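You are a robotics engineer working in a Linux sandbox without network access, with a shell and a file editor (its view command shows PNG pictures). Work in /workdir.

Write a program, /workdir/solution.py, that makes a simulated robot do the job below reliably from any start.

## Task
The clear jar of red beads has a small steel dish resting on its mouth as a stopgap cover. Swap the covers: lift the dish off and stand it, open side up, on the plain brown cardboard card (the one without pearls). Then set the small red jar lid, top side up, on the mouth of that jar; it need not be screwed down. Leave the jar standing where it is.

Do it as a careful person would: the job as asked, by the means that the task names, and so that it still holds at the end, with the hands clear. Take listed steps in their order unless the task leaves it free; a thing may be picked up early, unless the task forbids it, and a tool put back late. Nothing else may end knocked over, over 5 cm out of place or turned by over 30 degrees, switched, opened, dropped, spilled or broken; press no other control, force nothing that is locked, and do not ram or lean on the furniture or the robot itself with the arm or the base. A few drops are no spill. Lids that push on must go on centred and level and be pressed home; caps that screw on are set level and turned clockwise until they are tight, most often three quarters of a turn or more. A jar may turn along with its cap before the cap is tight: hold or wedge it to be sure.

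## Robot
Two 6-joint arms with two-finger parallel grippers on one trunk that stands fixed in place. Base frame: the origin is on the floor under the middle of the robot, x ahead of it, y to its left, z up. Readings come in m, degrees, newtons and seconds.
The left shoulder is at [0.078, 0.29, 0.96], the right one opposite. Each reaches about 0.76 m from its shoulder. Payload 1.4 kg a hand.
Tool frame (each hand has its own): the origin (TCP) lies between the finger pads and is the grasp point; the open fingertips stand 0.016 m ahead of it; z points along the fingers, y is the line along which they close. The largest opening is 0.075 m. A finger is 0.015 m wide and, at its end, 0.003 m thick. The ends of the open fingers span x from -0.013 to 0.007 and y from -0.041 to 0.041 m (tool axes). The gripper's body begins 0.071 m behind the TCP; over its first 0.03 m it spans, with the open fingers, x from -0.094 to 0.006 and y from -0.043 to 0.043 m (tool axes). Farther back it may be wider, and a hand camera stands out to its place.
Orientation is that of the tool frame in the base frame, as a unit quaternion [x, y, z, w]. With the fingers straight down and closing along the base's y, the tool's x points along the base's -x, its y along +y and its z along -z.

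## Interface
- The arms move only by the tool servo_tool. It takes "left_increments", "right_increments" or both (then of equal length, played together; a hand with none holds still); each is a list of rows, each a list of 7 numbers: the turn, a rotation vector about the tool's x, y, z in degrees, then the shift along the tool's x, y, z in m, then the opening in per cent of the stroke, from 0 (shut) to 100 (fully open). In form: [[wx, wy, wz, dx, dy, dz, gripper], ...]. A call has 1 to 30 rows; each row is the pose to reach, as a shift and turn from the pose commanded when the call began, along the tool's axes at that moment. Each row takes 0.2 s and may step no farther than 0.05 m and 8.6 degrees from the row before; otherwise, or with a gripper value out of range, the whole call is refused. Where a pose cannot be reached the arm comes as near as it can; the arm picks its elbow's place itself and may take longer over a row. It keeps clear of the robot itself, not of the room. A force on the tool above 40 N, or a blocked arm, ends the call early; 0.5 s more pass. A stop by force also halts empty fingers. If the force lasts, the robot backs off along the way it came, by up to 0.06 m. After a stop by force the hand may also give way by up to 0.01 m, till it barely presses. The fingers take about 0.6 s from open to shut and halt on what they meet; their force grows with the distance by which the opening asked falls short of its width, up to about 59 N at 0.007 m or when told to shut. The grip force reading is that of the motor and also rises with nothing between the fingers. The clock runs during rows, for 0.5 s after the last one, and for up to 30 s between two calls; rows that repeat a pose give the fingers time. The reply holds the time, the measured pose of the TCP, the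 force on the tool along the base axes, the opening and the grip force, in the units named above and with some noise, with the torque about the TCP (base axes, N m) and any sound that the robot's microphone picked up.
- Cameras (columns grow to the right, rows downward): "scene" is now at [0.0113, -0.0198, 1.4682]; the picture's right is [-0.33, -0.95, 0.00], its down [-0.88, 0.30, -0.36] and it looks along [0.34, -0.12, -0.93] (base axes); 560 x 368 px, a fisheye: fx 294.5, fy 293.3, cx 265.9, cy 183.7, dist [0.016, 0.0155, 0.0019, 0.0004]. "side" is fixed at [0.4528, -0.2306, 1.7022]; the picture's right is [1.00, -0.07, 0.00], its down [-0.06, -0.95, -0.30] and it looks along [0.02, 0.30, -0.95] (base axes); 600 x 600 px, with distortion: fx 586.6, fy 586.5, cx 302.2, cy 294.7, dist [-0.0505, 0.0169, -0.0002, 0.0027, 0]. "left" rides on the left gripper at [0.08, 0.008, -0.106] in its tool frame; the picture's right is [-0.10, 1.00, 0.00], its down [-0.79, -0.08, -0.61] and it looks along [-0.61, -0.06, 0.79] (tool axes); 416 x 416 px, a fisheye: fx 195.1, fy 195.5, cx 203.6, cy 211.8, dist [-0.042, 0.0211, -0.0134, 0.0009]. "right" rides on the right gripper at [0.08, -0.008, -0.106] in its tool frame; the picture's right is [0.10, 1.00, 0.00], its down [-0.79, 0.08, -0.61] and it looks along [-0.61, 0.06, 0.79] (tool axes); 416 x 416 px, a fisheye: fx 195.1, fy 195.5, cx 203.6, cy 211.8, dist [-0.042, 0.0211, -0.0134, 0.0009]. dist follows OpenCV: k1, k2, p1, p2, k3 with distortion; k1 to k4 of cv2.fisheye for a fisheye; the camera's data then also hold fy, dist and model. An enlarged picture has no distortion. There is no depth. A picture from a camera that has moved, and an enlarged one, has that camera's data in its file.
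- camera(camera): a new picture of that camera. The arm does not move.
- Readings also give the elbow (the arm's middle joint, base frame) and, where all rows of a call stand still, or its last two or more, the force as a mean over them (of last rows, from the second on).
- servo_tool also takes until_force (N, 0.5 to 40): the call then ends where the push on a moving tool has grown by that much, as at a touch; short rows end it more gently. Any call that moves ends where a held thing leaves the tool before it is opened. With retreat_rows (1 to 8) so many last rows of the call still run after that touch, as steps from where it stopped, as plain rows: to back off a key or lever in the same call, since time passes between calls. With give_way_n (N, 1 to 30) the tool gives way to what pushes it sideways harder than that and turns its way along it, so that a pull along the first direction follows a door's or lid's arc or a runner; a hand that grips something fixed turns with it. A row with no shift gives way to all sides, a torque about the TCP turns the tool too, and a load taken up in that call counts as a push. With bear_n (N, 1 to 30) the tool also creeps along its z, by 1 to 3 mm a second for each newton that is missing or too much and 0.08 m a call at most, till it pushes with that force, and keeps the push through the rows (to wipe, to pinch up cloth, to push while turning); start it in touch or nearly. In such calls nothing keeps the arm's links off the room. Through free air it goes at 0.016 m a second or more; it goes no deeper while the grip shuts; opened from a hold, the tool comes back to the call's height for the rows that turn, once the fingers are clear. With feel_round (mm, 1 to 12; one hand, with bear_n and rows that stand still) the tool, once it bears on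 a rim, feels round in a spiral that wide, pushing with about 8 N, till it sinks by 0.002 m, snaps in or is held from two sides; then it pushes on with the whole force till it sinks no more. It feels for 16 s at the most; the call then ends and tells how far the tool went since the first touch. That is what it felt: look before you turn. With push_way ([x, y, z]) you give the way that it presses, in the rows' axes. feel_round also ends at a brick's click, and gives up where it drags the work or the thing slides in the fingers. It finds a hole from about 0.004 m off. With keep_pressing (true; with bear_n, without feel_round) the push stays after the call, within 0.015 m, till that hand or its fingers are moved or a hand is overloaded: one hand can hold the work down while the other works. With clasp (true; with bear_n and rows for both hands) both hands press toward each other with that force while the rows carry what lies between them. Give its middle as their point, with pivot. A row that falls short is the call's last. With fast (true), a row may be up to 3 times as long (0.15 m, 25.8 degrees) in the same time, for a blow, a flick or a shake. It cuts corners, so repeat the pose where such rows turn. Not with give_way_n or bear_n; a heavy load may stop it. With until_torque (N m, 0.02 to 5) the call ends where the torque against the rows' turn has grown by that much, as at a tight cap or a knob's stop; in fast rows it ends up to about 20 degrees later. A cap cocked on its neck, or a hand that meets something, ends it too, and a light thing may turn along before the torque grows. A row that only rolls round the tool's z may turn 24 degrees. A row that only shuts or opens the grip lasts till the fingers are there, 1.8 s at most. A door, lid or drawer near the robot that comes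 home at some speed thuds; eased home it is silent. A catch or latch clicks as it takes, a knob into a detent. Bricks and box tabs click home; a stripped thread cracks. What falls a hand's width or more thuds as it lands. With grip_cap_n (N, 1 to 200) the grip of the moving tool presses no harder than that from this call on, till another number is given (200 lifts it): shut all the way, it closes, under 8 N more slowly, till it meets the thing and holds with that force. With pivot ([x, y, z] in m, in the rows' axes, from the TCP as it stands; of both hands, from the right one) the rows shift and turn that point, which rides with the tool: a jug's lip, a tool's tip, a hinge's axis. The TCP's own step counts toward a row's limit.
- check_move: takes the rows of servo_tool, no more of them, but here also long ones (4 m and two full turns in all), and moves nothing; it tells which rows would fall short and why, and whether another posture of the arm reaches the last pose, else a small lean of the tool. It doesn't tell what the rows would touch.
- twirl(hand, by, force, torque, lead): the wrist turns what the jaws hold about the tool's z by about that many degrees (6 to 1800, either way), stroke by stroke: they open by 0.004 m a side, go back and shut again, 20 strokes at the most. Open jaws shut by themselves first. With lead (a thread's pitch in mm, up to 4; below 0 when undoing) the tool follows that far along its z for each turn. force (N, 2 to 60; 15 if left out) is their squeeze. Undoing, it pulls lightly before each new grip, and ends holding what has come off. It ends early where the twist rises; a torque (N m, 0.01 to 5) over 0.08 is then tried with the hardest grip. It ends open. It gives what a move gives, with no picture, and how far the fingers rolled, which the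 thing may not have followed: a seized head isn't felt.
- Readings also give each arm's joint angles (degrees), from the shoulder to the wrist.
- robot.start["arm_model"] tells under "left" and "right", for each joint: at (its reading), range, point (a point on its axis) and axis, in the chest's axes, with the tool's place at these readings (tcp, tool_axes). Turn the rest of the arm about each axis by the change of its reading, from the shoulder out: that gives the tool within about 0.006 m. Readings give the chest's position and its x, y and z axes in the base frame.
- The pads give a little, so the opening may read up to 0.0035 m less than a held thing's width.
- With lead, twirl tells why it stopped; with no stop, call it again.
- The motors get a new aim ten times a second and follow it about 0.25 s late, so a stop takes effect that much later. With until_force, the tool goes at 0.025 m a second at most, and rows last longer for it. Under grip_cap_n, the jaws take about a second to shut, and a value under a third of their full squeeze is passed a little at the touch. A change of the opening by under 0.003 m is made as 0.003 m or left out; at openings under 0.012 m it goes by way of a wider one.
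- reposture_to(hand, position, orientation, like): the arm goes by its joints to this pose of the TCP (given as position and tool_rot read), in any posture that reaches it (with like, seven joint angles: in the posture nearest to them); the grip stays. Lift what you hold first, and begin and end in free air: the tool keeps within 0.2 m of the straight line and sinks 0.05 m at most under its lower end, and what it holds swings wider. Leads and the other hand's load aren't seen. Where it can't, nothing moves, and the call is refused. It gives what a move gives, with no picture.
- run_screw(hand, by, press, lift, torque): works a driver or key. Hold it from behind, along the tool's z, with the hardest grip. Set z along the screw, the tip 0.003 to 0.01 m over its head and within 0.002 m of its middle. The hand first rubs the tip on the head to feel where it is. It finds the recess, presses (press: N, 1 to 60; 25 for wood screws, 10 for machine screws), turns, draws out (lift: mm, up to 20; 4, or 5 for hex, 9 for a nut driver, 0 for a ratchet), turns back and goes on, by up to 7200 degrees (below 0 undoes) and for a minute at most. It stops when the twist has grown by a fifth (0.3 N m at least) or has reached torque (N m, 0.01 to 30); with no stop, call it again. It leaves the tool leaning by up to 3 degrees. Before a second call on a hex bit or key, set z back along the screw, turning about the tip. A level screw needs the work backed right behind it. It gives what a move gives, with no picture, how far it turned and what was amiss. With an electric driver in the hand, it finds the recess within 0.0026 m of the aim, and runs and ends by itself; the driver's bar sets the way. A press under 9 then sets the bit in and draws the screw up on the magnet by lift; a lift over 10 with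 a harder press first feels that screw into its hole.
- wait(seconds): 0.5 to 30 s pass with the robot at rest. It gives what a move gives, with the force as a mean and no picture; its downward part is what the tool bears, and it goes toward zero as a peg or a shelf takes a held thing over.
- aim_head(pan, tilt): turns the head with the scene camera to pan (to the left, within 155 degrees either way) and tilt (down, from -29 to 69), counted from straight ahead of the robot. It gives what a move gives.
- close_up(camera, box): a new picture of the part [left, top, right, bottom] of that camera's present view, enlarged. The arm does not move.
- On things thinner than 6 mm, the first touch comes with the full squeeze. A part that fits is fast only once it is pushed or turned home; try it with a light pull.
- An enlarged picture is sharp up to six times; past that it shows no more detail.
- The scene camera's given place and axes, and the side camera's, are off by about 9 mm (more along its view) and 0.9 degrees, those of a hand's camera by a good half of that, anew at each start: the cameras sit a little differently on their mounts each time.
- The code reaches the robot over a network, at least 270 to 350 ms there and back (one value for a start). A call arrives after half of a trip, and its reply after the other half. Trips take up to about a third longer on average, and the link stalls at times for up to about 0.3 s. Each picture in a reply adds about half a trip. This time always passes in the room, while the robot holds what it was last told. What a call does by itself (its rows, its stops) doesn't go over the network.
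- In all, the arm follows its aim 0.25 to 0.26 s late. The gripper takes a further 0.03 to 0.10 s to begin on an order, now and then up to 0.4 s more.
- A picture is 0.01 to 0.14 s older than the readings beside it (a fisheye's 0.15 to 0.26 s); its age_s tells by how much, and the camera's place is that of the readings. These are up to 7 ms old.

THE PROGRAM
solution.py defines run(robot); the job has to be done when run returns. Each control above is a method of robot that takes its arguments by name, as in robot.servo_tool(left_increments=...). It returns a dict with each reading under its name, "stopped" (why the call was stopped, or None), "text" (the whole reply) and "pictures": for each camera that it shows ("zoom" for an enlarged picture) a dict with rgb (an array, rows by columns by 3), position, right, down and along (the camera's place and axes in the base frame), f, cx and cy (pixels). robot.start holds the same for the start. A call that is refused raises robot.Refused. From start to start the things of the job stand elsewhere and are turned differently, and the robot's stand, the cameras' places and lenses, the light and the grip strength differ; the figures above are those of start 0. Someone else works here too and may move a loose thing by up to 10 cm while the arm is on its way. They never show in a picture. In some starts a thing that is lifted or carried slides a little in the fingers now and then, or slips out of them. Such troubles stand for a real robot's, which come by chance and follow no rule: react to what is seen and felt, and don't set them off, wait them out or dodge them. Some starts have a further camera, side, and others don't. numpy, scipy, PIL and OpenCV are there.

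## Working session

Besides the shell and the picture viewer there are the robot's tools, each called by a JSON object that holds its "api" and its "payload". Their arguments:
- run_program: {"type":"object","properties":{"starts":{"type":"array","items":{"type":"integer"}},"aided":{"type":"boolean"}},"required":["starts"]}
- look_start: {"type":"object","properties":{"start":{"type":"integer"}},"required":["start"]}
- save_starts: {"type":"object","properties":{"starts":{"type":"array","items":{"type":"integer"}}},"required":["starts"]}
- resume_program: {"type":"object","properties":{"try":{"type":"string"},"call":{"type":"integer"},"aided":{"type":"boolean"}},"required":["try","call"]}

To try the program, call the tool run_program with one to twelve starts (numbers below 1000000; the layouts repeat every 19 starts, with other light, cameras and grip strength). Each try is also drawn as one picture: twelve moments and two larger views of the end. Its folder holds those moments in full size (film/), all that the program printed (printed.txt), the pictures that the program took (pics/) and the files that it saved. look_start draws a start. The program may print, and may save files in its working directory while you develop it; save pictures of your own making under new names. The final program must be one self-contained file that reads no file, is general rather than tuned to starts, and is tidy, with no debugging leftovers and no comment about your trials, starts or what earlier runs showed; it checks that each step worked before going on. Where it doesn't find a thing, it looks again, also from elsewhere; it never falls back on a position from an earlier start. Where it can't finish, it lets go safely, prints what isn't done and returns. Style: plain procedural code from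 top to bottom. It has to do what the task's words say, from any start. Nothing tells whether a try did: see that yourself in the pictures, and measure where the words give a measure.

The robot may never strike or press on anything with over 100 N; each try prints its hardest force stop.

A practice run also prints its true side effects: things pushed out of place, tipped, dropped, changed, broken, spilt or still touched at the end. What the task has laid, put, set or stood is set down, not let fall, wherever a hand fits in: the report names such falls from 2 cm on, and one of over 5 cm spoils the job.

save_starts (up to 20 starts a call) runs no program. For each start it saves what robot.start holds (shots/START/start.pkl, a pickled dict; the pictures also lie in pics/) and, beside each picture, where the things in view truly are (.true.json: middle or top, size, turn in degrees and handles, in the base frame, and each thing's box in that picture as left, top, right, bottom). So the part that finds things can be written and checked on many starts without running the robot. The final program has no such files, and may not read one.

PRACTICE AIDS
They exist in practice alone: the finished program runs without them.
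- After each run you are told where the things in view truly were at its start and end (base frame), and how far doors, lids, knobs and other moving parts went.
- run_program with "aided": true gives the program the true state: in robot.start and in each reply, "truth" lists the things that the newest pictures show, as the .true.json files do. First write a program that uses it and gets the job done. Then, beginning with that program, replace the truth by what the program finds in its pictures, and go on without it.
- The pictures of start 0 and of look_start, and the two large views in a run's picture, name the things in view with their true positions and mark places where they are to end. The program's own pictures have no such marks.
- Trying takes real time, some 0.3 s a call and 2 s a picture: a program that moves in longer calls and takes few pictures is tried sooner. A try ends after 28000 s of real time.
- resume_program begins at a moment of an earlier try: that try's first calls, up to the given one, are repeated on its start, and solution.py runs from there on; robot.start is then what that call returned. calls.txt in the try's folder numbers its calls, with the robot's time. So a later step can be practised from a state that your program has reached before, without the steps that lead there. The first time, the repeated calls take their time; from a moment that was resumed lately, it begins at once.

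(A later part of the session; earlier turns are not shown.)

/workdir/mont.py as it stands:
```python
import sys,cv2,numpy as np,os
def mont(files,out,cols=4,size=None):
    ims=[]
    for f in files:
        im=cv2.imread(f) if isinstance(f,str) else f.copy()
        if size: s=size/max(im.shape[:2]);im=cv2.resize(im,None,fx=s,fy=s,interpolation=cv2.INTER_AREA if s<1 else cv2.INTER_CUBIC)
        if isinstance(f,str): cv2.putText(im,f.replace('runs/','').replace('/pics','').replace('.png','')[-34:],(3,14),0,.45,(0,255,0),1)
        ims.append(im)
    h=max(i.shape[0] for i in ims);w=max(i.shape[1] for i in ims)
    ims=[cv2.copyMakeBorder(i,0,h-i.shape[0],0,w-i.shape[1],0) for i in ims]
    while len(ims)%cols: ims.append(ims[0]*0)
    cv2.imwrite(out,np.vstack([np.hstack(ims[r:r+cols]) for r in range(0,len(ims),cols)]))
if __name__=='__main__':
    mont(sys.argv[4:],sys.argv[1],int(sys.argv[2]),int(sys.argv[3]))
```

View /workdir/pics/m.png

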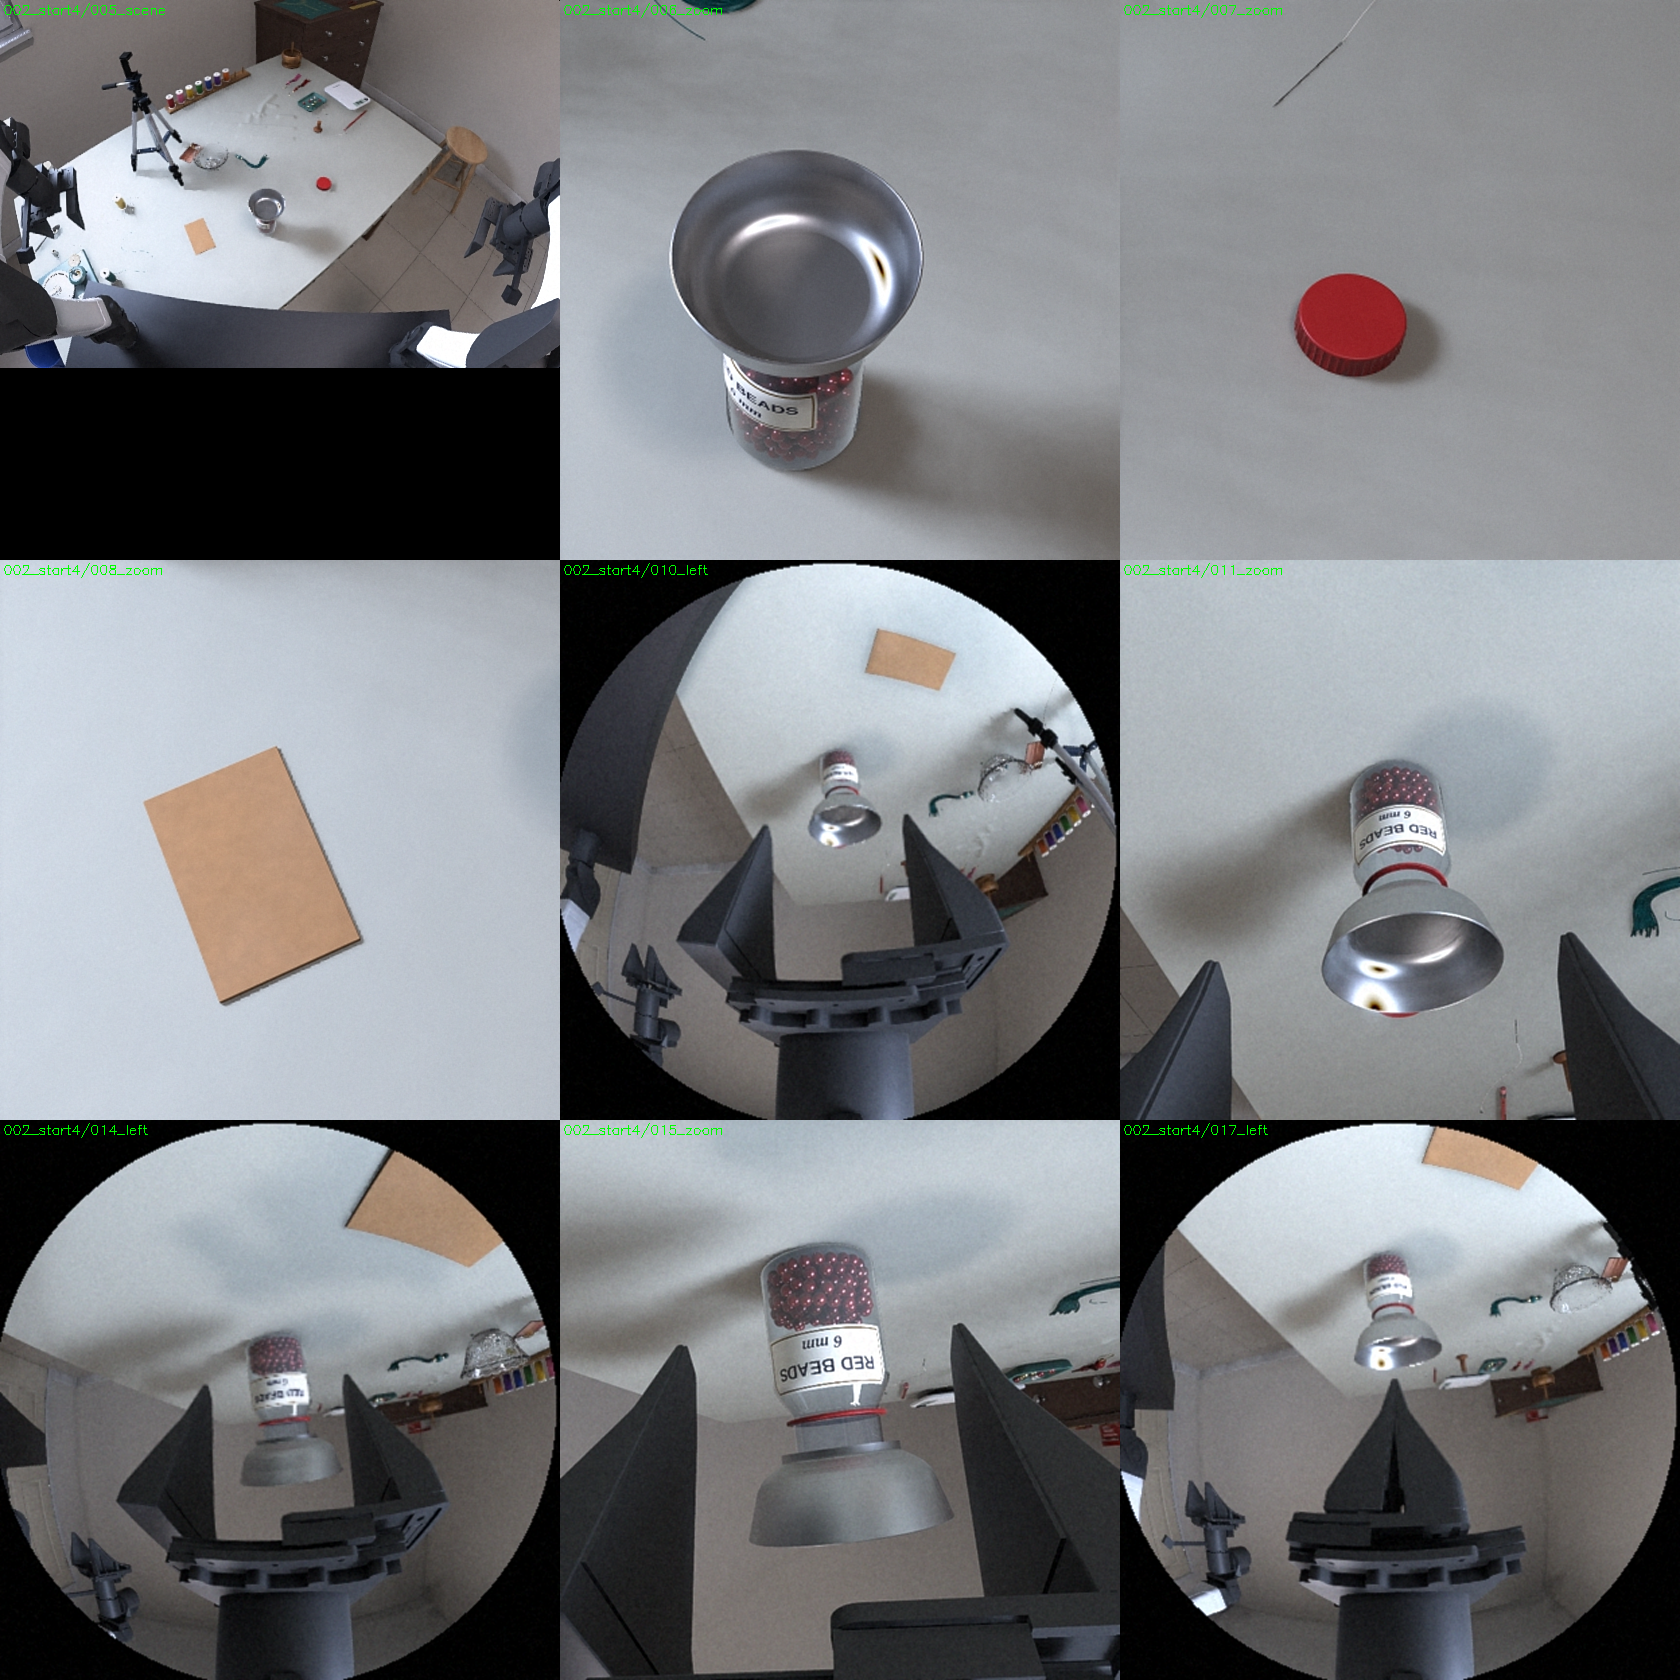

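```bash
cd /workdir; cat > dev.py <<'E'
import numpy as np, pickle, os, time
from scipy.spatial.transform import Rotation as Rot
np.set_printoptions(precision=4,suppress=True,linewidth=170)
def ori(yaw,tilt,roll=0,lean=0):
    return Rot.from_euler('z',yaw,degrees=True).as_matrix()@Rot.from_euler('x',lean,degrees=True).as_matrix()@Rot.from_euler('y',-tilt,degrees=True).as_matrix()@np.diag([-1,1,-1.])@Rot.from_euler('z',roll,degrees=True).as_matrix()
def project(pic,P):
    d=np.atleast_2d(P)-pic['position'];x,y,z=d@pic['right'],d@pic['down'],d@pic['along']
    r=np.hypot(x,y)+1e-12
    if pic.get('model')=='fisheye':
        th=np.arctan2(r,z);k=pic['dist'];s=th*(1+k[0]*th**2+k[1]*th**4+k[2]*th**6+k[3]*th**8)/r
    else: s=1/z
    return np.c_[pic['cx']+pic['f']*x*s,pic['cy']+pic.get('fy',pic['f'])*y*s]
def hor(yaw): return np.array([np.cos(np.radians(yaw)),np.sin(np.radians(yaw)),0])
Z=np.array([0,0,1.])
class Dev:
    def __init__(s,robot):
        s.robot=robot;s.r=robot.start;s.log=[];s.g={'left':100,'right':100};s.T={};s.see(robot.start);s.base={c:p for c,p in robot.start['pictures'].items()}
    def see(s,r):
        for t in r.get('truth',[]): s.T[t['name']]=t
    def at(s,n): return np.array(s.T[n]['centre'])
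    def pose(s,h): return np.array(s.r[h+'_position']),Rot.from_quat(s.r[h+'_tool_rot']).as_matrix()
    def step(s,h,d,w=(0,0,0),g=None,v=.03,hold=0,**kw):
        p0,R0=s.pose(h);d=R0.T@np.array(d);w=R0.T@np.array(w,float)
        if g is not None: s.g[h]=g
        n=int(min(30-hold,max(1,np.ceil(np.linalg.norm(d)/v),np.ceil(np.linalg.norm(w)/7))))
        rows=[[*(w*k/n),*(d*k/n),s.g[h]] for k in list(range(1,n+1))+[n]*hold]
        s.r=s.robot.servo_tool(**{h+'_increments':rows},**kw);s.see(s.r)
        if s.r['stopped']: print('stopped',s.r['stopped'])
        return s.r
    def move(s,h,p,R=None,n=1,**kw):
        for i in range(n):
            p0,R0=s.pose(h)
            s.step(h,p-p0,Rot.from_matrix((R0 if R is None else R)@R0.T).as_rotvec(degrees=True),**kw)
        return s.pose(h)[0]-p
    def rec(s,tag,r,cam):
        s.see(r);p=r['pictures'][cam]
        s.log.append(dict(tag=tag,pic=p,r={k:v for k,v in s.r.items() if k not in('pictures','text')},truth=dict(s.T)));return p
    def cam(s,c,tag=''):
        s.base[c]=s.rec(tag+':'+c,s.robot.camera(camera=c),c);return s.base[c]
    def zoom(s,c,P,half,tag=''):
        pic=s.base[c];u,v=project(pic,P)[0];H,W=pic['rgb'].shape[:2]
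        u=np.clip(u,half,W-half);v=np.clip(v,half,H-half)
        return s.rec(tag+':zoom '+c,s.robot.close_up(camera=c,box=[int(u-half),int(v-half),int(u+half),int(v+half)]),'zoom')
    def save(s): pickle.dump(s.log,open('log.pkl','wb'))
E
cat > solution.py <<'E'
import sys; sys.path.insert(0,'/workdir')
from dev import *
def run(robot):
    d=Dev(robot)
    d.move('left',np.array([.22,.42,1.03]),ori(30,10))
    J=d.at('red bead jar');yaw=np.degrees(np.arctan2(J[1]+.3,J[0]-.06));u=hor(yaw)
    d.move('right',np.array([.22,-.3,1.0]),ori(yaw,30))
    R=ori(yaw,50)
    d.move('right',J-.1*u+.16*Z,R)
    for z in (.885,.85,.83):
        p=J-.085*u;p[2]=z
        print(d.move('right',p,R,n=2,hold=2))
        d.cam('right','side');d.zoom('right',J*[1,1,0]+.86*Z,55,'side')
    d.zoom('right',J*[1,1,0]+.81*Z,60,'side')
    d.robot.aim_head(pan=-10,tilt=55);d.cam('scene');d.zoom('scene',d.pose('right')[0]-.06*u+.04*Z,50)
    d.cam('side');d.zoom('side',d.pose('right')[0]-.06*u+.04*Z,100)
    d.move('right',J-.1*u+.16*Z,R)
    d.move('right',np.array([.42,-.2,.95]),ori(10,30))
    for ax,name in ((hor(15),'rad'),(hor(105),'tan'),(Z,'z')):
        p0=d.pose('right')[0];q0=np.array(d.r['right_joint angles']);c=0
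        for k in [1]*6+[-1]*10+[1]*4:
            d.step('right',ax*k*.0015);c+=k*1.5
            e=(d.pose('right')[0]-p0)*1000
            print(name,c,np.array([e@hor(15),e@hor(105),e[2]]).round(1),(np.array(d.r['right_joint angles'])-q0).round(1),d.r['right_force'])
    d.move('right',np.array([.42,-.05,1.0]),ori(30,30))
    d.move('left',np.array([.42,.2,1.0]),ori(-70,45))
    d.cam('left');d.zoom('left',d.pose('right')[0]+[-.02,0,.04],70)
    d.save()
E
```

```text
(no output)
```

{"api": "run_program", "payload": {"starts": [1], "aided": true}}

```text
start 1: the program ran to its end; ended at 98 s after 87 calls; force stops 0; side effects: none; picture: runs/003_start1/film.png
truly, at the start (base frame, m): steel dish middle [0.501, -0.037, 0.865], turned 1.0 degrees; plain winding card middle [0.463, 0.166, 0.761], turned -117.0 degrees; jar lid middle [0.612, -0.179, 0.766], turned -45.0 degrees; red bead jar middle [0.501, -0.037, 0.804], turned 1.0 degrees; teal floss middle [0.382, 0.34, 0.761]; teal floss reel middle [0.307, 0.385, 0.786], turned -45.0 degrees
truly, at the end (base frame, m): steel dish middle [0.501, -0.037, 0.865], turned 1.0 degrees; plain winding card middle [0.463, 0.166, 0.761], turned -117.0 degrees; jar lid middle [0.612, -0.179, 0.766], turned -45.0 degrees; red bead jar middle [0.501, -0.037, 0.804], turned 1.0 degrees; teal floss middle [0.382, 0.34, 0.761]; front tripod leg middle [0.67, 0.294, 0.919], turned to -0.0 degrees (shut -1.0, open 16.0); front leg section middle [0.658, 0.281, 0.867], slid to -0.0 (shut 0.0, open 0.15); upper front lock middle [0.643, 0.265, 0.831], turned to -0.0 degrees (shut 0.0, open 80.0); front leg foot section middle [0.654, 0.275, 0.846], slid to -0.0 (shut 0.0, open 0.15);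 lower front lock middle [0.638, 0.259, 0.805], turned to -0.0 degrees (shut 0.0, open 80.0); teal floss reel middle [0.307, 0.385, 0.786], turned -45.0 degrees; tilt lock knob middle [0.687, 0.336, 1.096], turned to 0.0 degrees (shut 0.0, open 120.0); tripod middle [0.707, 0.333, 0.951], turned -45.0 degrees; front leg brace middle [0.68, 0.303, 0.846], turned to 0.0 degrees (shut -2.0, open 60.0); pan head middle [0.709, 0.335, 1.083], turned to -0.0 degrees (shut 0.0, open 90.0); gold thread reel middle [0.538, 0.431, 0.786], turned -45.0 degrees
truly, parts that move: winder spindle turns from 0 (shut) to 360 (open) degrees: 0 at the start, 0 to 0 on the way, 0 at the end; winder crank turns from 0 (shut) to 360 (open) degrees: 0 at the start, 0 to 0 on the way, 0 at the end; front tripod leg turns from -1 (shut) to 16 (open) degrees: -0 at the start, -0 to -0 on the way, -0 at the end; front leg section slides from 0 (shut) to 150 (open) mm: -0 at the start, -0 to -0 on the way, -0 at the end; upper front lock turns from 0 (shut) to 80 (open) degrees: -0 at the start, -0 to -0 on the way, -0 at the end; front leg foot section slides from 0 (shut) to 150 (open) mm: -0 at the start, -0 to -0 on the way, -0 at the end; lower front lock turns from 0 (shut) to 80 (open) degrees: -0 at the start, -0 to -0 on the way, -0 at the end; tilt lock knob turns from 0 (shut) to 120 (open) degrees: 0 at the start, 0 to 0 on the way, 0 at the end
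.8 -0.6] [ 1.   0.2  0.  -0.1  0.1  0.4  1. ] [-3.0, -0.3, -0.8]
tan 3.0 [ 0.2  4.3 -0.9] [ 0.8  0.2  0.  -0.1  0.1  0.4  0.9] [-2.8, -0.6, -0.7]
tan 1.5 [ 0.2  2.5 -0.9] [ 0.5  0.2  0.  -0.1  0.1  0.4  0.7] [-3.0, 0.1, -1.7]
tan 0.0 [ 0.1  0.5 -0.8] [ 0.2  0.2  0.  -0.2  0.1  0.3  0.4] [-2.0, 0.3, 0.3]
tan -1.5 [ 0.4 -0.2 -0.7] [ 0.1  0.2  0.  -0.1  0.1  0.3  0.4] [-1.4, 0.6, 0.2]
tan -3.0 [ 0.2 -2.  -0.8] [-0.2  0.2  0.  -0.2  0.1  0.2  0.1] [-1.7, 0.8, -0.7]
tan -4.5 [ 0.2 -4.9 -0.6] [-0.7  0.2  0.  -0.1  0.1 -0.1 -0.3] [2.5, 1.2, 0.5]
tan -6.0 [ 0.3 -5.8 -0.9] [-0.9  0.2  0.  -0.2  0.1 -0.1 -0.5] [-2.5, -0.4, -0.9]
tan -4.5 [ 0.3 -5.3 -0.9] [-0.8  0.2  0.  -0.2  0.1 -0.1 -0.5] [-1.3, -0.1, 0.2]
tan -3.0 [ 0.3 -4.6 -1.3] [-0.7  0.3  0.  -0.2  0.1 -0.1 -0.4] [-2.8, -1.5, -1.5]
tan -1.5 [ 0.3 -4.1 -1.3] [-0.6  0.3  0.  -0.2  0.1 -0.1 -0.4] [-2.4, -0.2, -0.5]
tan 0.0 [ 0.5 -1.9 -1.3] [-0.3  0.3  0.  -0.2  0.1  0.  -0.2] [-2.6, -0.7, -1.1]
z 1.5 [-0.2  0.4  0.1] [0.1 0.  0.  0.  0.1 0.  0. ] [-1.4, -2.1, -1.9]
z 3.0 [-0.1  0.8  0.9] [ 0.1  0.   0.  -0.2  0.3  0.   0. ] [-1.2, -1.1, -1.4]
z 4.5 [-0.5  0.7  0.8] [ 0.1  0.   0.  -0.2  0.4 -0.1  0. ] [-1.2, -0.5, -1.1]
z 6.0 [-0.8  0.3  2.3] [ 0.1  0.   0.  -0.6  0.9 -0.1  0. ] [-2.5, -0.5, -1.7]
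z 7.5 [-1.5  0.5  3. ] [ 0.1  0.   0.  -0.8  1.4 -0.1  0. ] [-1.9, -0.6, -2.7]
z 9.0 [-0.1  0.4  6.1] [ 0.1  0.   0.  -1.4  1.6 -0.1  0. ] [-1.5, -1.1, -3.7]
z 7.5 [-0.4  0.1  5.9] [ 0.1  0.   0.  -1.4  1.7 -0.1  0. ] [-1.5, -0.5, -1.2]
z 6.0 [-0.3  0.5  5.9] [ 0.1  0.   0.  -1.4  1.7 -0.1  0.1] [-1.3, -0.5, 0.5]
z 4.5 [0.9 0.9 6.2] [ 0.1  0.   0.  -1.4  1.4  0.   0.1] [2.6, 0.9, 1.6]
z 3.0 [0.7 0.8 5.4] [ 0.2  0.   0.  -1.2  1.2  0.   0.1] [0.8, -1.3, 1.7]
z 1.5 [1.2 0.8 4.5] [ 0.1  0.   0.  -1.   0.8  0.   0.1] [0.1, -0.1, 0.8]
z 0.0 [1.  1.  3.1] [ 0.2  0.   0.  -0.7  0.5  0.   0.1] [0.1, -0.5, 1.9]
z -1.5 [1.1 0.7 1.8] [ 0.2  0.   0.  -0.3  0.1  0.   0.1] [2.7, -0.6, 2.7]
z -3.0 [ 0.3  0.5 -0.2] [ 0.1  0.   0.   0.1 -0.2 -0.1  0.1] [0.6, 0.4, 1.6]
z -4.5 [ 0.2  0.9 -1.4] [ 0.1  0.   0.   0.3 -0.5  0.   0.1] [-2.5, -1.6, -0.2]
z -6.0 [ 0.8  1.  -1.3] [ 0.2  0.   0.   0.4 -0.7  0.   0.1] [2.9, -0.2, 1.5]
z -4.5 [ 0.8  1.  -1.3] [ 0.2  0.   0.   0.4 -0.7  0.   0.1] [-0.4, -1.0, 1.3]
z -3.0 [ 0.7  0.8 -1.3] [ 0.2  0.   0.   0.4 -0.6 -0.1  0.1] [-2.2, -2.2, -1.0]
z -1.5 [ 0.3  0.5 -1.5] [ 0.1  0.   0.   0.4 -0.5 -0.1  0.1] [-2.3, -0.8, -1.4]
z 0.0 [ 0.6  0.7 -0.6] [ 0.1  0.1  0.   0.1 -0.3 -0.1  0.1] [-2.6, -1.8, -2.1]
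```

```bash
cd /workdir; head -36 runs/003_start1/printed.txt | cut -c1-120;  python3 mont.py pics/m.png 3 600 $(ls runs/003_start1/pics/*zoom.png | grep -v 000_) runs/003_start1/film/11*
```

```text
[ 0.0003 -0.001  -0.0033]
[ 0.0003 -0.0007  0.0007]
[ 0.001  -0.0007  0.    ]
rad 1.5 [ 0.9 -0.1  0.3] [ 0.   0.2  0.  -0.2  0.   0.   0. ] [-3.9, -1.5, -1.4]
rad 3.0 [ 1.8 -0.7  0.1] [-0.1  0.3  0.  -0.4  0.   0.  -0.1] [-3.8, -0.4, -2.2]
rad 4.5 [ 3.4 -0.3  0.4] [-0.1  0.7  0.  -0.8  0.1  0.   0. ] [-4.2, -0.7, -0.8]
rad 6.0 [ 5.3 -0.5 -0.3] [-0.1  1.1  0.  -1.2  0.1  0.   0. ] [-3.7, -0.1, -2.9]
rad 7.5 [ 7.  -0.5  0.1] [-0.1  1.5  0.  -1.6  0.1  0.   0. ] [-3.9, -0.4, -1.6]
rad 9.0 [ 7.7 -0.5  0.4] [-0.1  1.6  0.  -1.8  0.2  0.   0. ] [-3.3, -0.5, -1.4]
rad 7.5 [ 7.6 -0.9  0.5] [-0.2  1.6  0.  -1.8  0.2  0.   0. ] [-0.9, 1.0, 0.0]
rad 6.0 [ 7.6 -1.   0.5] [-0.2  1.6  0.  -1.8  0.2  0.   0. ] [1.4, 0.6, 0.3]
rad 4.5 [ 6.7 -1.5  0.6] [-0.2  1.6  0.  -1.8  0.3  0.   0. ] [2.6, 1.4, -0.2]
rad 3.0 [ 4.3 -1.4 -0.9] [-0.2  1.3  0.  -1.2  0.3  0.   0. ] [3.1, 2.0, 0.2]
rad 1.5 [ 3.7 -1.3  0.1] [-0.2  0.9  0.  -1.1  0.3  0.   0. ] [4.3, 0.9, 1.2]
rad 0.0 [ 2.6 -1.4  0.3] [-0.3  0.7  0.  -0.8  0.3  0.  -0.1] [2.7, 1.2, 0.9]
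rad -1.5 [ 0.9 -1.5  0.3] [-0.3  0.4  0.  -0.5  0.3  0.  -0.1] [3.0, 0.9, 1.8]
rad -3.0 [-0.4 -2.  -0.1] [-0.3  0.1  0.  -0.1  0.3  0.  -0.1] [3.4, 1.6, 2.4]
rad -4.5 [-2.3 -2.7  1.1] [-0.4 -0.4  0.   0.2  0.3  0.  -0.1] [4.2, 2.8, 0.9]
rad -6.0 [-3.4 -2.3  1.3] [-0.3 -0.7  0.   0.5  0.3  0.   0. ] [3.1, 1.1, 0.2]
rad -4.5 [-3.5 -1.8  1.3] [-0.2 -0.7  0.   0.5  0.4  0.   0. ] [1.6, 0.3, -0.7]
rad -3.0 [-3.4 -2.3  1.3] [-0.3 -0.7  0.   0.5  0.4  0.   0. ] [0.4, 0.4, -1.1]
rad -1.5 [-2.9 -2.3  1.4] [-0.3 -0.7  0.   0.4  0.4  0.   0. ] [-3.2, -0.4, -1.2]
rad 0.0 [-1.8 -1.8  2.6] [-0.3 -0.5  0.   0.1  0.4  0.   0. ] [-3.5, -0.9, -2.3]
tan 1.5 [-0.   0.3 -0.5] [0.1 0.1 0.  0.  0.  0.  0. ] [-1.6, -1.0, -1.0]
tan 3.0 [ 0.1  1.2 -0.6] [ 0.2  0.1  0.  -0.1  0.   0.1  0.2] [-2.8, -1.5, -1.0]
tan 4.5 [ 0.   2.8 -0.6] [ 0.5  0.1  0.  -0.1  0.   0.1  0.4] [-2.3, -2.3, -0.8]
tan 6.0 [ 0.1  5.4 -0.8] [ 0.8  0.1  0.  -0.1  0.   0.2  0.7] [-2.9, -1.3, -1.3]
tan 7.5 [ 0.1  7.2 -0.7] [ 1.2  0.1  0.  -0.1  0.   0.4  1. ] [-2.2, -1.4, -0.7]
tan 9.0 [ 0.   8.6 -0.9] [ 1.4  0.1  0.  -0.1  0.1  0.5  1.2] [-2.3, -0.9, -1.0]
tan 7.5 [ 0.   7.8 -0.8] [ 1.3  0.1  0.  -0.1  0.1  0.5  1.1] [-2.7, -0.9, -1.7]
tan 6.0 [ 0.2  6.9 -0.8] [ 1.1  0.2  0.  -0.1  0.1  0.5  1.1] [-2.3, -0.3, -2.0]
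tan 4.5 [ 0.2  5.8 -0.6] [ 1.   0.2  0.  -0.1  0.1  0.4  1. ] [-3.0, -0.3, -0.8]
tan 3.0 [ 0.2  4.3 -0.9] [ 0.8  0.2  0.  -0.1  0.1  0.4  0.9] [-2.8, -0.6, -0.7]
tan 1.5 [ 0.2  2.5 -0.9] [ 0.5  0.2  0.  -0.1  0.1  0.4  0.7] [-3.0, 0.1, -1.7]
tan 0.0 [ 0.1  0.5 -0.8] [ 0.2  0.2  0.  -0.2  0.1  0.3  0.4] [-2.0, 0.3, 0.3]
tan -1.5 [ 0.4 -0.2 -0.7] [ 0.1  0.2  0.  -0.1  0.1  0.3  0.4] [-1.4, 0.6, 0.2]
```

View /workdir/pics/m.png

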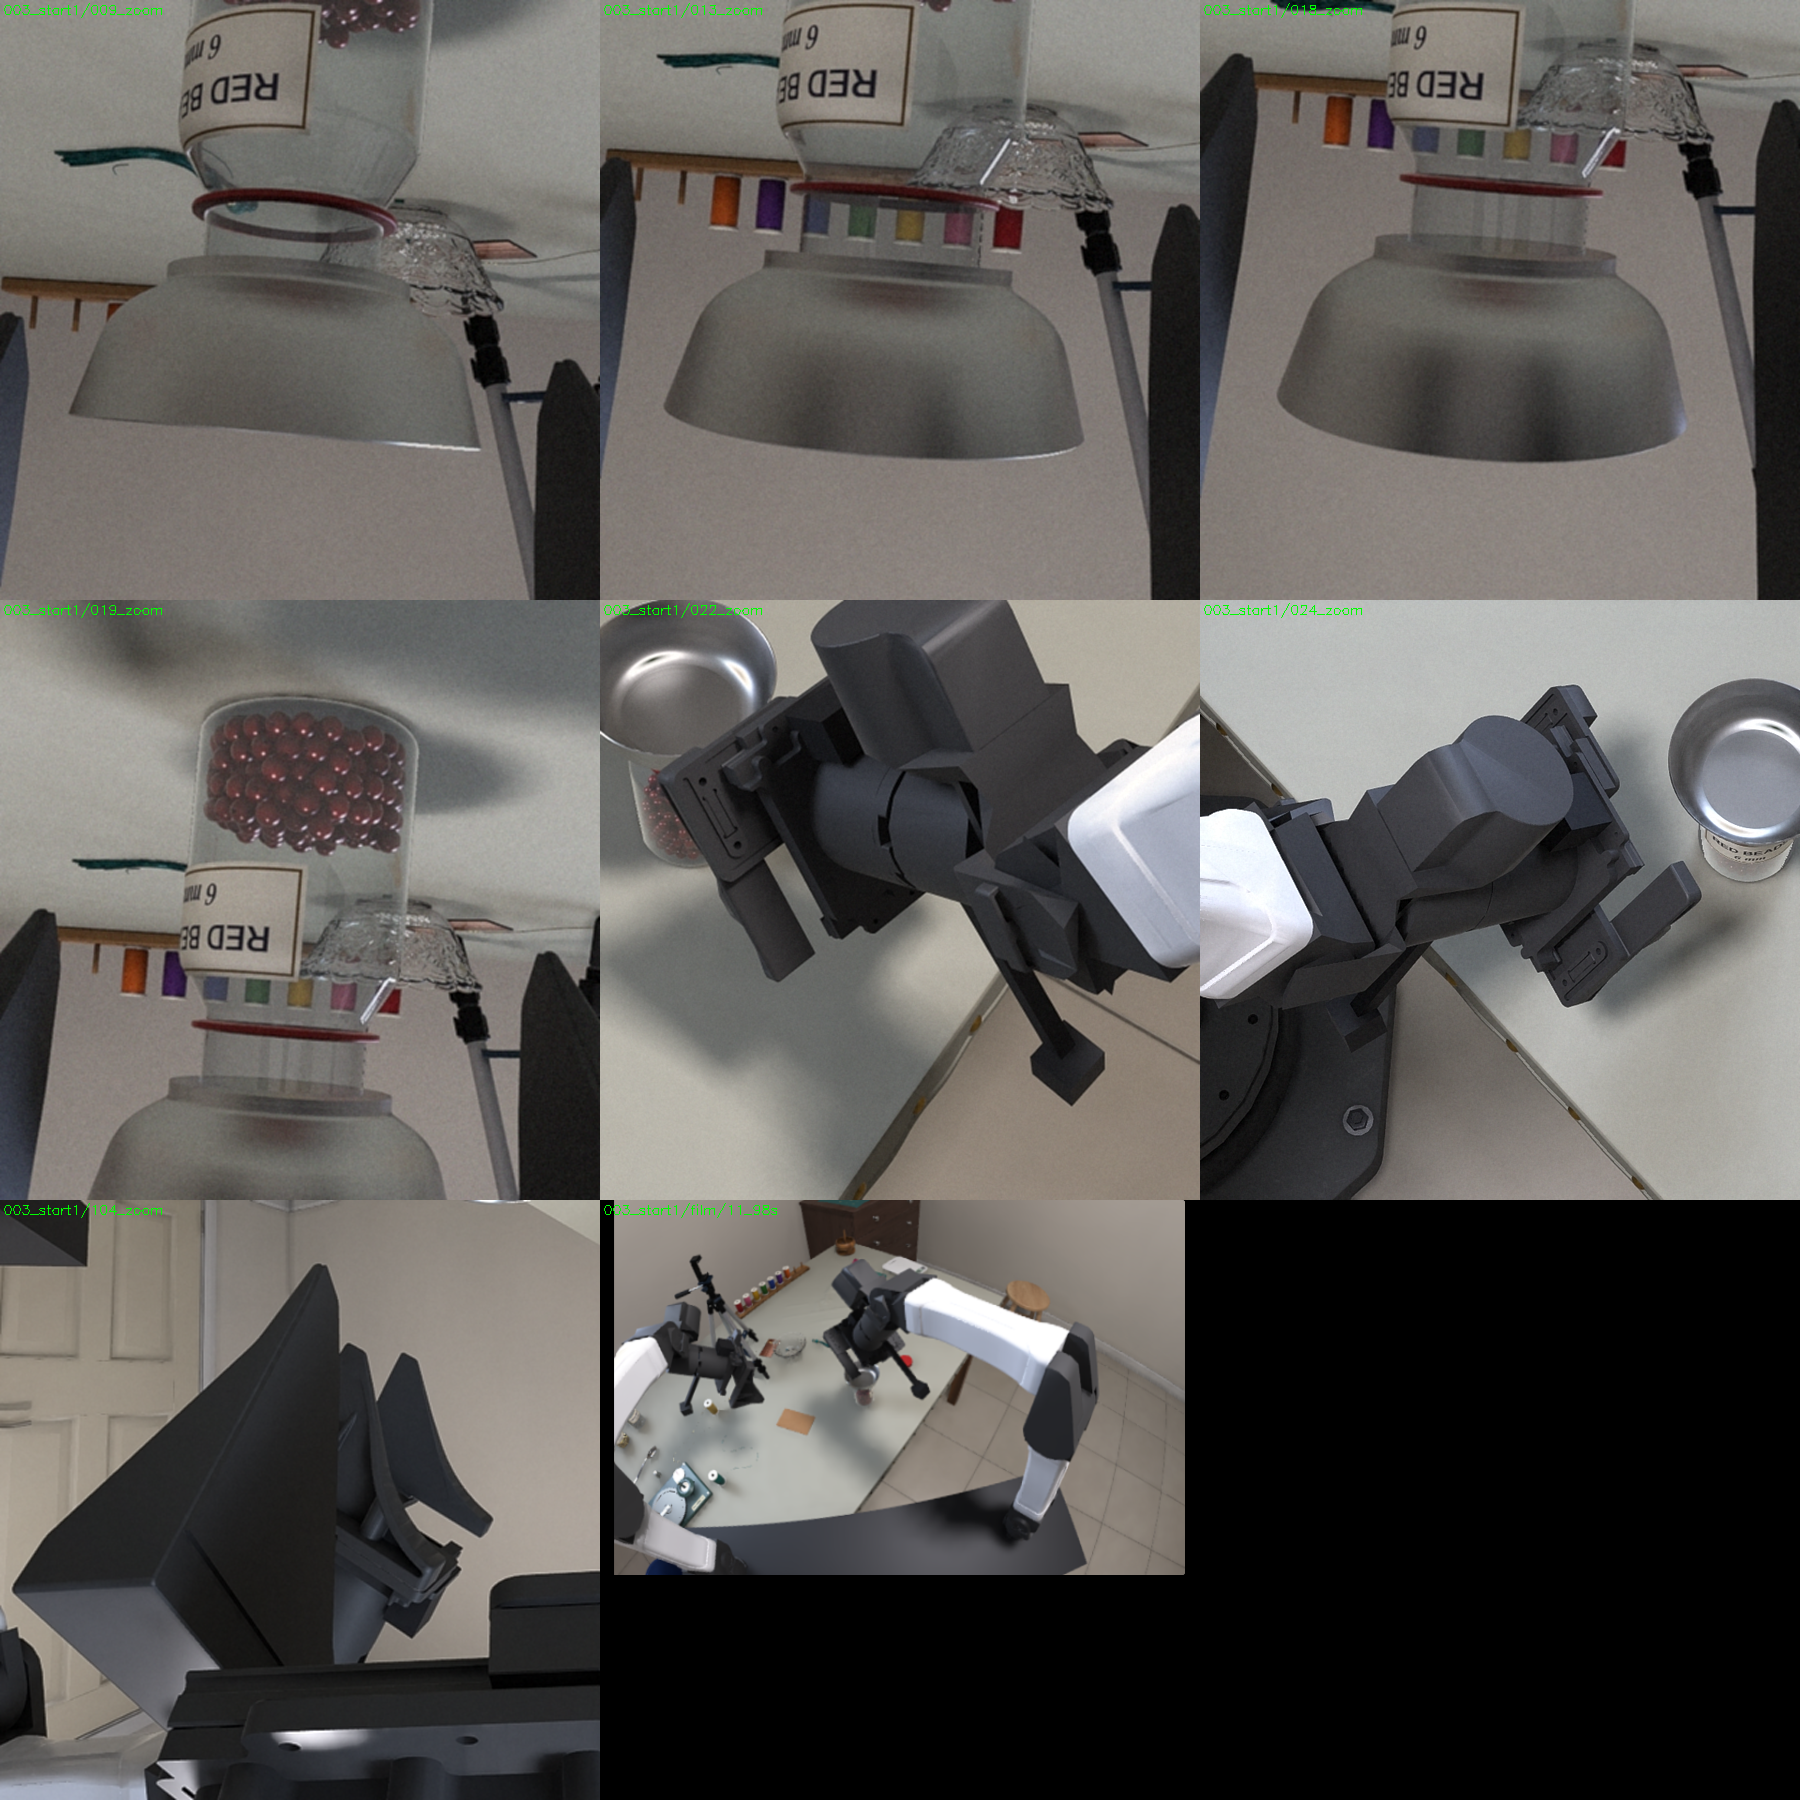

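```bash
cd /workdir; cat > plan.py <<'E'
import numpy as np
from dev import ori,hor,Z
def joints(h,p,R):
    s=1 if h=='left' else -1
    C=p-.166*R[:,2]-.044*R[:,0]-[.06,.3*s,.96]
    az=np.arctan2(C[1],C[0]);u=np.array([np.cos(az),np.sin(az),0]);t=np.cross(Z,u)
    z=R[:,2];side=np.degrees(np.arcsin(z@t));pitch=np.arctan2(z@u,-z[2])
    a=C@u-.074*np.sin(pitch)-.02;b=C[2]+.074*np.cos(pitch)
    c=(a*a+b*b-.2637**2-.2523**2)/(2*.2637*.2523)
    if abs(c)>1: return None
    bend=np.arccos(c);sh=np.arctan2(a,b)-np.arctan2(.2523*np.sin(bend),.2637+.2523*np.cos(bend))
    wr=np.pi-pitch-sh-bend
    y0=t-(t@z)*z;y0/=np.linalg.norm(y0)
    roll=np.arctan2(np.cross(y0,R[:,1])@z,y0@R[:,1])
    return np.r_[np.degrees([az,sh,bend,wr]),side,np.degrees(roll)]
def margin(h,p,R):
    q=joints(h,p,R)
    if q is None: return -99
    return min(q[2]-15,165-q[2],88-abs(q[3]),70-abs(q[4]),118-abs(q[5]),q[1]+60)
if __name__=='__main__':
    import kin,pickle
    m=pickle.load(open('shots/0/start.pkl','rb'))['arm_model']
    for h in m:
        for q in ([20,30,0,90,40,70,30],[-10,60,0,40,20,110,-50]):
            p,R,_=kin.fk(m[h],q);print(q,joints(h,p,R).round(1))
E
python3 plan.py
cat > solution.py <<'E'
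import sys; sys.path.insert(0,'/workdir')
from dev import *
from plan import *
def az(h,p): return np.degrees(np.arctan2(p[1]-(.3 if h=='left' else -.3),p[0]-.06))
def run(robot):
    d=Dev(robot)
    try: job(d,robot)
    finally: d.save()
def job(d,robot):
    d.move('left',np.array([.22,.42,1.03]),ori(30,10))
    d.move('right',np.array([.22,-.42,1.03]),ori(-30,10))
    robot.aim_head(pan=3,tilt=58);d.cam('scene','survey')
    d.zoom('scene',np.array([.48,.04,.78]),125,'survey')
    J=d.at('red bead jar');C=d.at('plain winding card');L=d.at('jar lid')
    d.zoom('scene',J+.05*Z,45,'dish');d.zoom('scene',L,45,'lid');d.zoom('scene',C,45,'card')
    def dishpose(c,yaw,tilt,side):
        R=ori(yaw,tilt,0,-side*14);return c+side*.0428*hor(yaw+90)+.027*Z-.008*R[:,2],R
    foot=J*[1,1,0]+.848*Z;cf=C*[1,1,0]+.762*Z
    best=None
    for h in('left','right'):
      for tilt in range(10,50,5):
        for side in(1,-1):
          a=max((min(20,margin(h,*dishpose(foot+.05*Z,y,tilt,side)),margin(h,*dishpose(foot,y,tilt,side)))-.1*abs(y-az(h,J)),y) for y in az(h,J)+np.arange(-40,41,10))
          b=max((min(20,margin(h,*dishpose(cf+.05*Z,y,tilt,side)),margin(h,*dishpose(cf,y,tilt,side)))-.1*abs(y-az(h,C)),y) for y in az(h,C)+np.arange(-40,41,10))
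          sc=min(a[0],b[0])-.2*abs(tilt-25)+(2 if h=='left' else 0)+.1*side
          if best is None or sc>best[0]: best=(sc,h,tilt,side,a[1],b[1])
    print(best);_,h,tilt,side,y1,y2=best
    p,R=dishpose(foot,y1,tilt,side)
    d.move(h,p+.11*Z-.1*hor(y1),R);d.cam(h,'dish_far');d.zoom(h,J+.04*Z,70,'dish_far')
    d.move(h,p+.05*Z,R,n=2);d.cam(h,'dish_near');d.zoom(h,d.pose(h)[0]+.01*R[:,2],75,'tips')
    d.zoom(h,d.at('steel dish'),85,'dish_near')
    foot=d.at('steel dish')*[1,1,0]+.848*Z;p,R=dishpose(foot,y1,tilt,side)
    d.move(h,p+.04*Z,R,g=40)
    print(d.move(h,p,R,n=2,v=.01));d.cam(h,'dish_at');d.zoom(h,d.at('steel dish'),85,'dish_at')
    d.step(h,[0,0,0],g=0,hold=3);print('grip',d.r[h+'_finger_gap'],d.r[h+'_gripper_force'],d.r[h+'_force'],d.pose(h)[0]-p)
    d.cam(h,'dish_shut');print(d.T['steel dish'],d.T['red bead jar'])
    d.move(h,p+.025*Z,R,v=.01);d.cam(h,'dish_up');d.zoom(h,d.at('steel dish'),85,'dish_up');print(d.T['steel dish'])
    p,R=dishpose(cf,y2,tilt,side)
    d.move(h,p+.111*Z,R,v=.02);d.cam(h,'card_far')
    d.move(h,p+.035*Z,R,v=.02);d.cam(h,'card_near');d.zoom(h,cf+.03*Z,100,'card_near');print(d.T['steel dish'])
    e=d.at('plain winding card')-d.at('steel dish');e[2]=.762-d.T['steel dish']['foot_top_z'][0]
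    p=d.pose(h)[0]+e
    d.move(h,p+.008*Z,R,n=2,v=.01);d.cam(h,'card_low');d.zoom(h,cf+.02*Z,100,'card_low')
    d.move(h,p-.002*Z,R,v=.003);d.cam(h,'card_down');print(d.T['steel dish'],d.r[h+'_force'])
    d.step(h,[0,0,0],g=25,hold=2)
    d.move(h,p+.06*Z,R,v=.01);d.step(h,[0,0,0],g=100);d.cam(h,'card_done');d.zoom(h,cf+.02*Z,80,'card_done');print(d.T['steel dish'])
    d.move(h,p+.2*Z,R);s=1 if h=='left' else -1
    d.move(h,np.array([.22,.42*s,1.03]),ori(30*s,10))
    d.cam('scene','survey2');d.zoom('scene',J+.02*Z,45,'jar');d.zoom('scene',C,45,'dish_on_card')
    L=d.at('jar lid');J=d.at('red bead jar')
    def lidpose(c,yaw,tilt):
        R=ori(yaw,tilt);return c+.011*Z-.008*R[:,2],R
    lf=L*[1,1,0]+.76*Z;mouth=J*[1,1,0]+.848*Z
    best=None
    for h in('left','right'):
      for tilt in range(20,50,2):
          a=max((min(20,margin(h,*lidpose(lf+.05*Z,y,tilt)),margin(h,*lidpose(lf,y,tilt)))-.1*abs(y-az(h,L)),y) for y in az(h,L)+np.arange(-20,21,10))
          b=max((min(20,margin(h,*lidpose(mouth+.04*Z,y,tilt)),margin(h,*lidpose(mouth,y,tilt)))-.1*abs(y-az(h,J)),y) for y in az(h,J)+np.arange(-40,41,10))
          sc=min(a[0],b[0])-.3*abs(tilt-35)+(8 if h=='right' else 0)
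          if best is None or sc>best[0]: best=(sc,h,tilt,a[1],b[1])
    print(best);_,h,tilt,y1,y2=best
    p,R=lidpose(lf,y1,tilt)
    d.move(h,p+.17*Z-.06*hor(y1),R);d.cam(h,'lid_far');d.zoom(h,L,50,'lid_far')
    d.move(h,p+.04*Z,R,n=2);d.cam(h,'lid_near');d.zoom(h,d.pose(h)[0]+.01*R[:,2],75,'tips');d.zoom(h,d.at('jar lid'),50,'lid_near')
    p,R=lidpose(d.at('jar lid')*[1,1,0]+.76*Z,y1,tilt)
    print(d.move(h,p,R,n=2,v=.01));d.cam(h,'lid_at');d.zoom(h,d.at('jar lid'),70,'lid_at')
    d.step(h,[0,0,0],g=0,hold=3);print('grip',d.r[h+'_finger_gap'],d.r[h+'_gripper_force'],d.r[h+'_force'],d.pose(h)[0]-p)
    d.move(h,p+.115*Z,R,v=.02);d.cam(h,'lid_up');d.zoom(h,d.at('jar lid'),50,'lid_up');print(d.T['jar lid'])
    p,R=lidpose(mouth,y2,tilt)
    d.move(h,p+.027*Z,R,v=.02)
    for hh in(.02,.01,.006,.004):
        d.cam(h,'jar%g'%hh);d.zoom(h,mouth,60,'jar%g'%hh)
        e=d.at('red bead jar')-d.at('jar lid');e[2]=.848+hh-d.T['jar lid']['foot_top_z'][0];print(e,d.T['jar lid']['tilt'])
        p=d.pose(h)[0]+e;print(d.move(h,p,R,n=3,v=.004))
    for k in range(6):
        d.step(h,-.003*Z);d.cam(h,'down');print(d.T['jar lid']['centre'],d.T['jar lid']['tilt'],d.T['red bead jar']['centre'],d.r[h+'_force'],d.pose(h)[0]-p)
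    d.zoom(h,mouth,60,'seated')
    d.step(h,[0,0,0],g=85,hold=2);d.step(h,.04*Z,v=.01)
    d.cam(h,'done');d.zoom(h,mouth,60,'done');print(d.T['jar lid'],d.T['red bead jar'])
    d.step(h,.06*Z-.05*hor(y2))
E
```

```text
[20, 30, 0, 90, 40, 70, 30] [-20.   30.1  76.2  53.8 -20.  -30. ]
[-10, 60, 0, 40, 20, 110, -50] [10.  60.3 25.7 34.  20.  50. ]
[20, 30, 0, 90, 40, 70, 30] [20.  30.  76.2 53.8 20.  30. ]
[-10, 60, 0, 40, 20, 110, -50] [-10.   60.2  25.8  33.9 -20.  -50. ]
```

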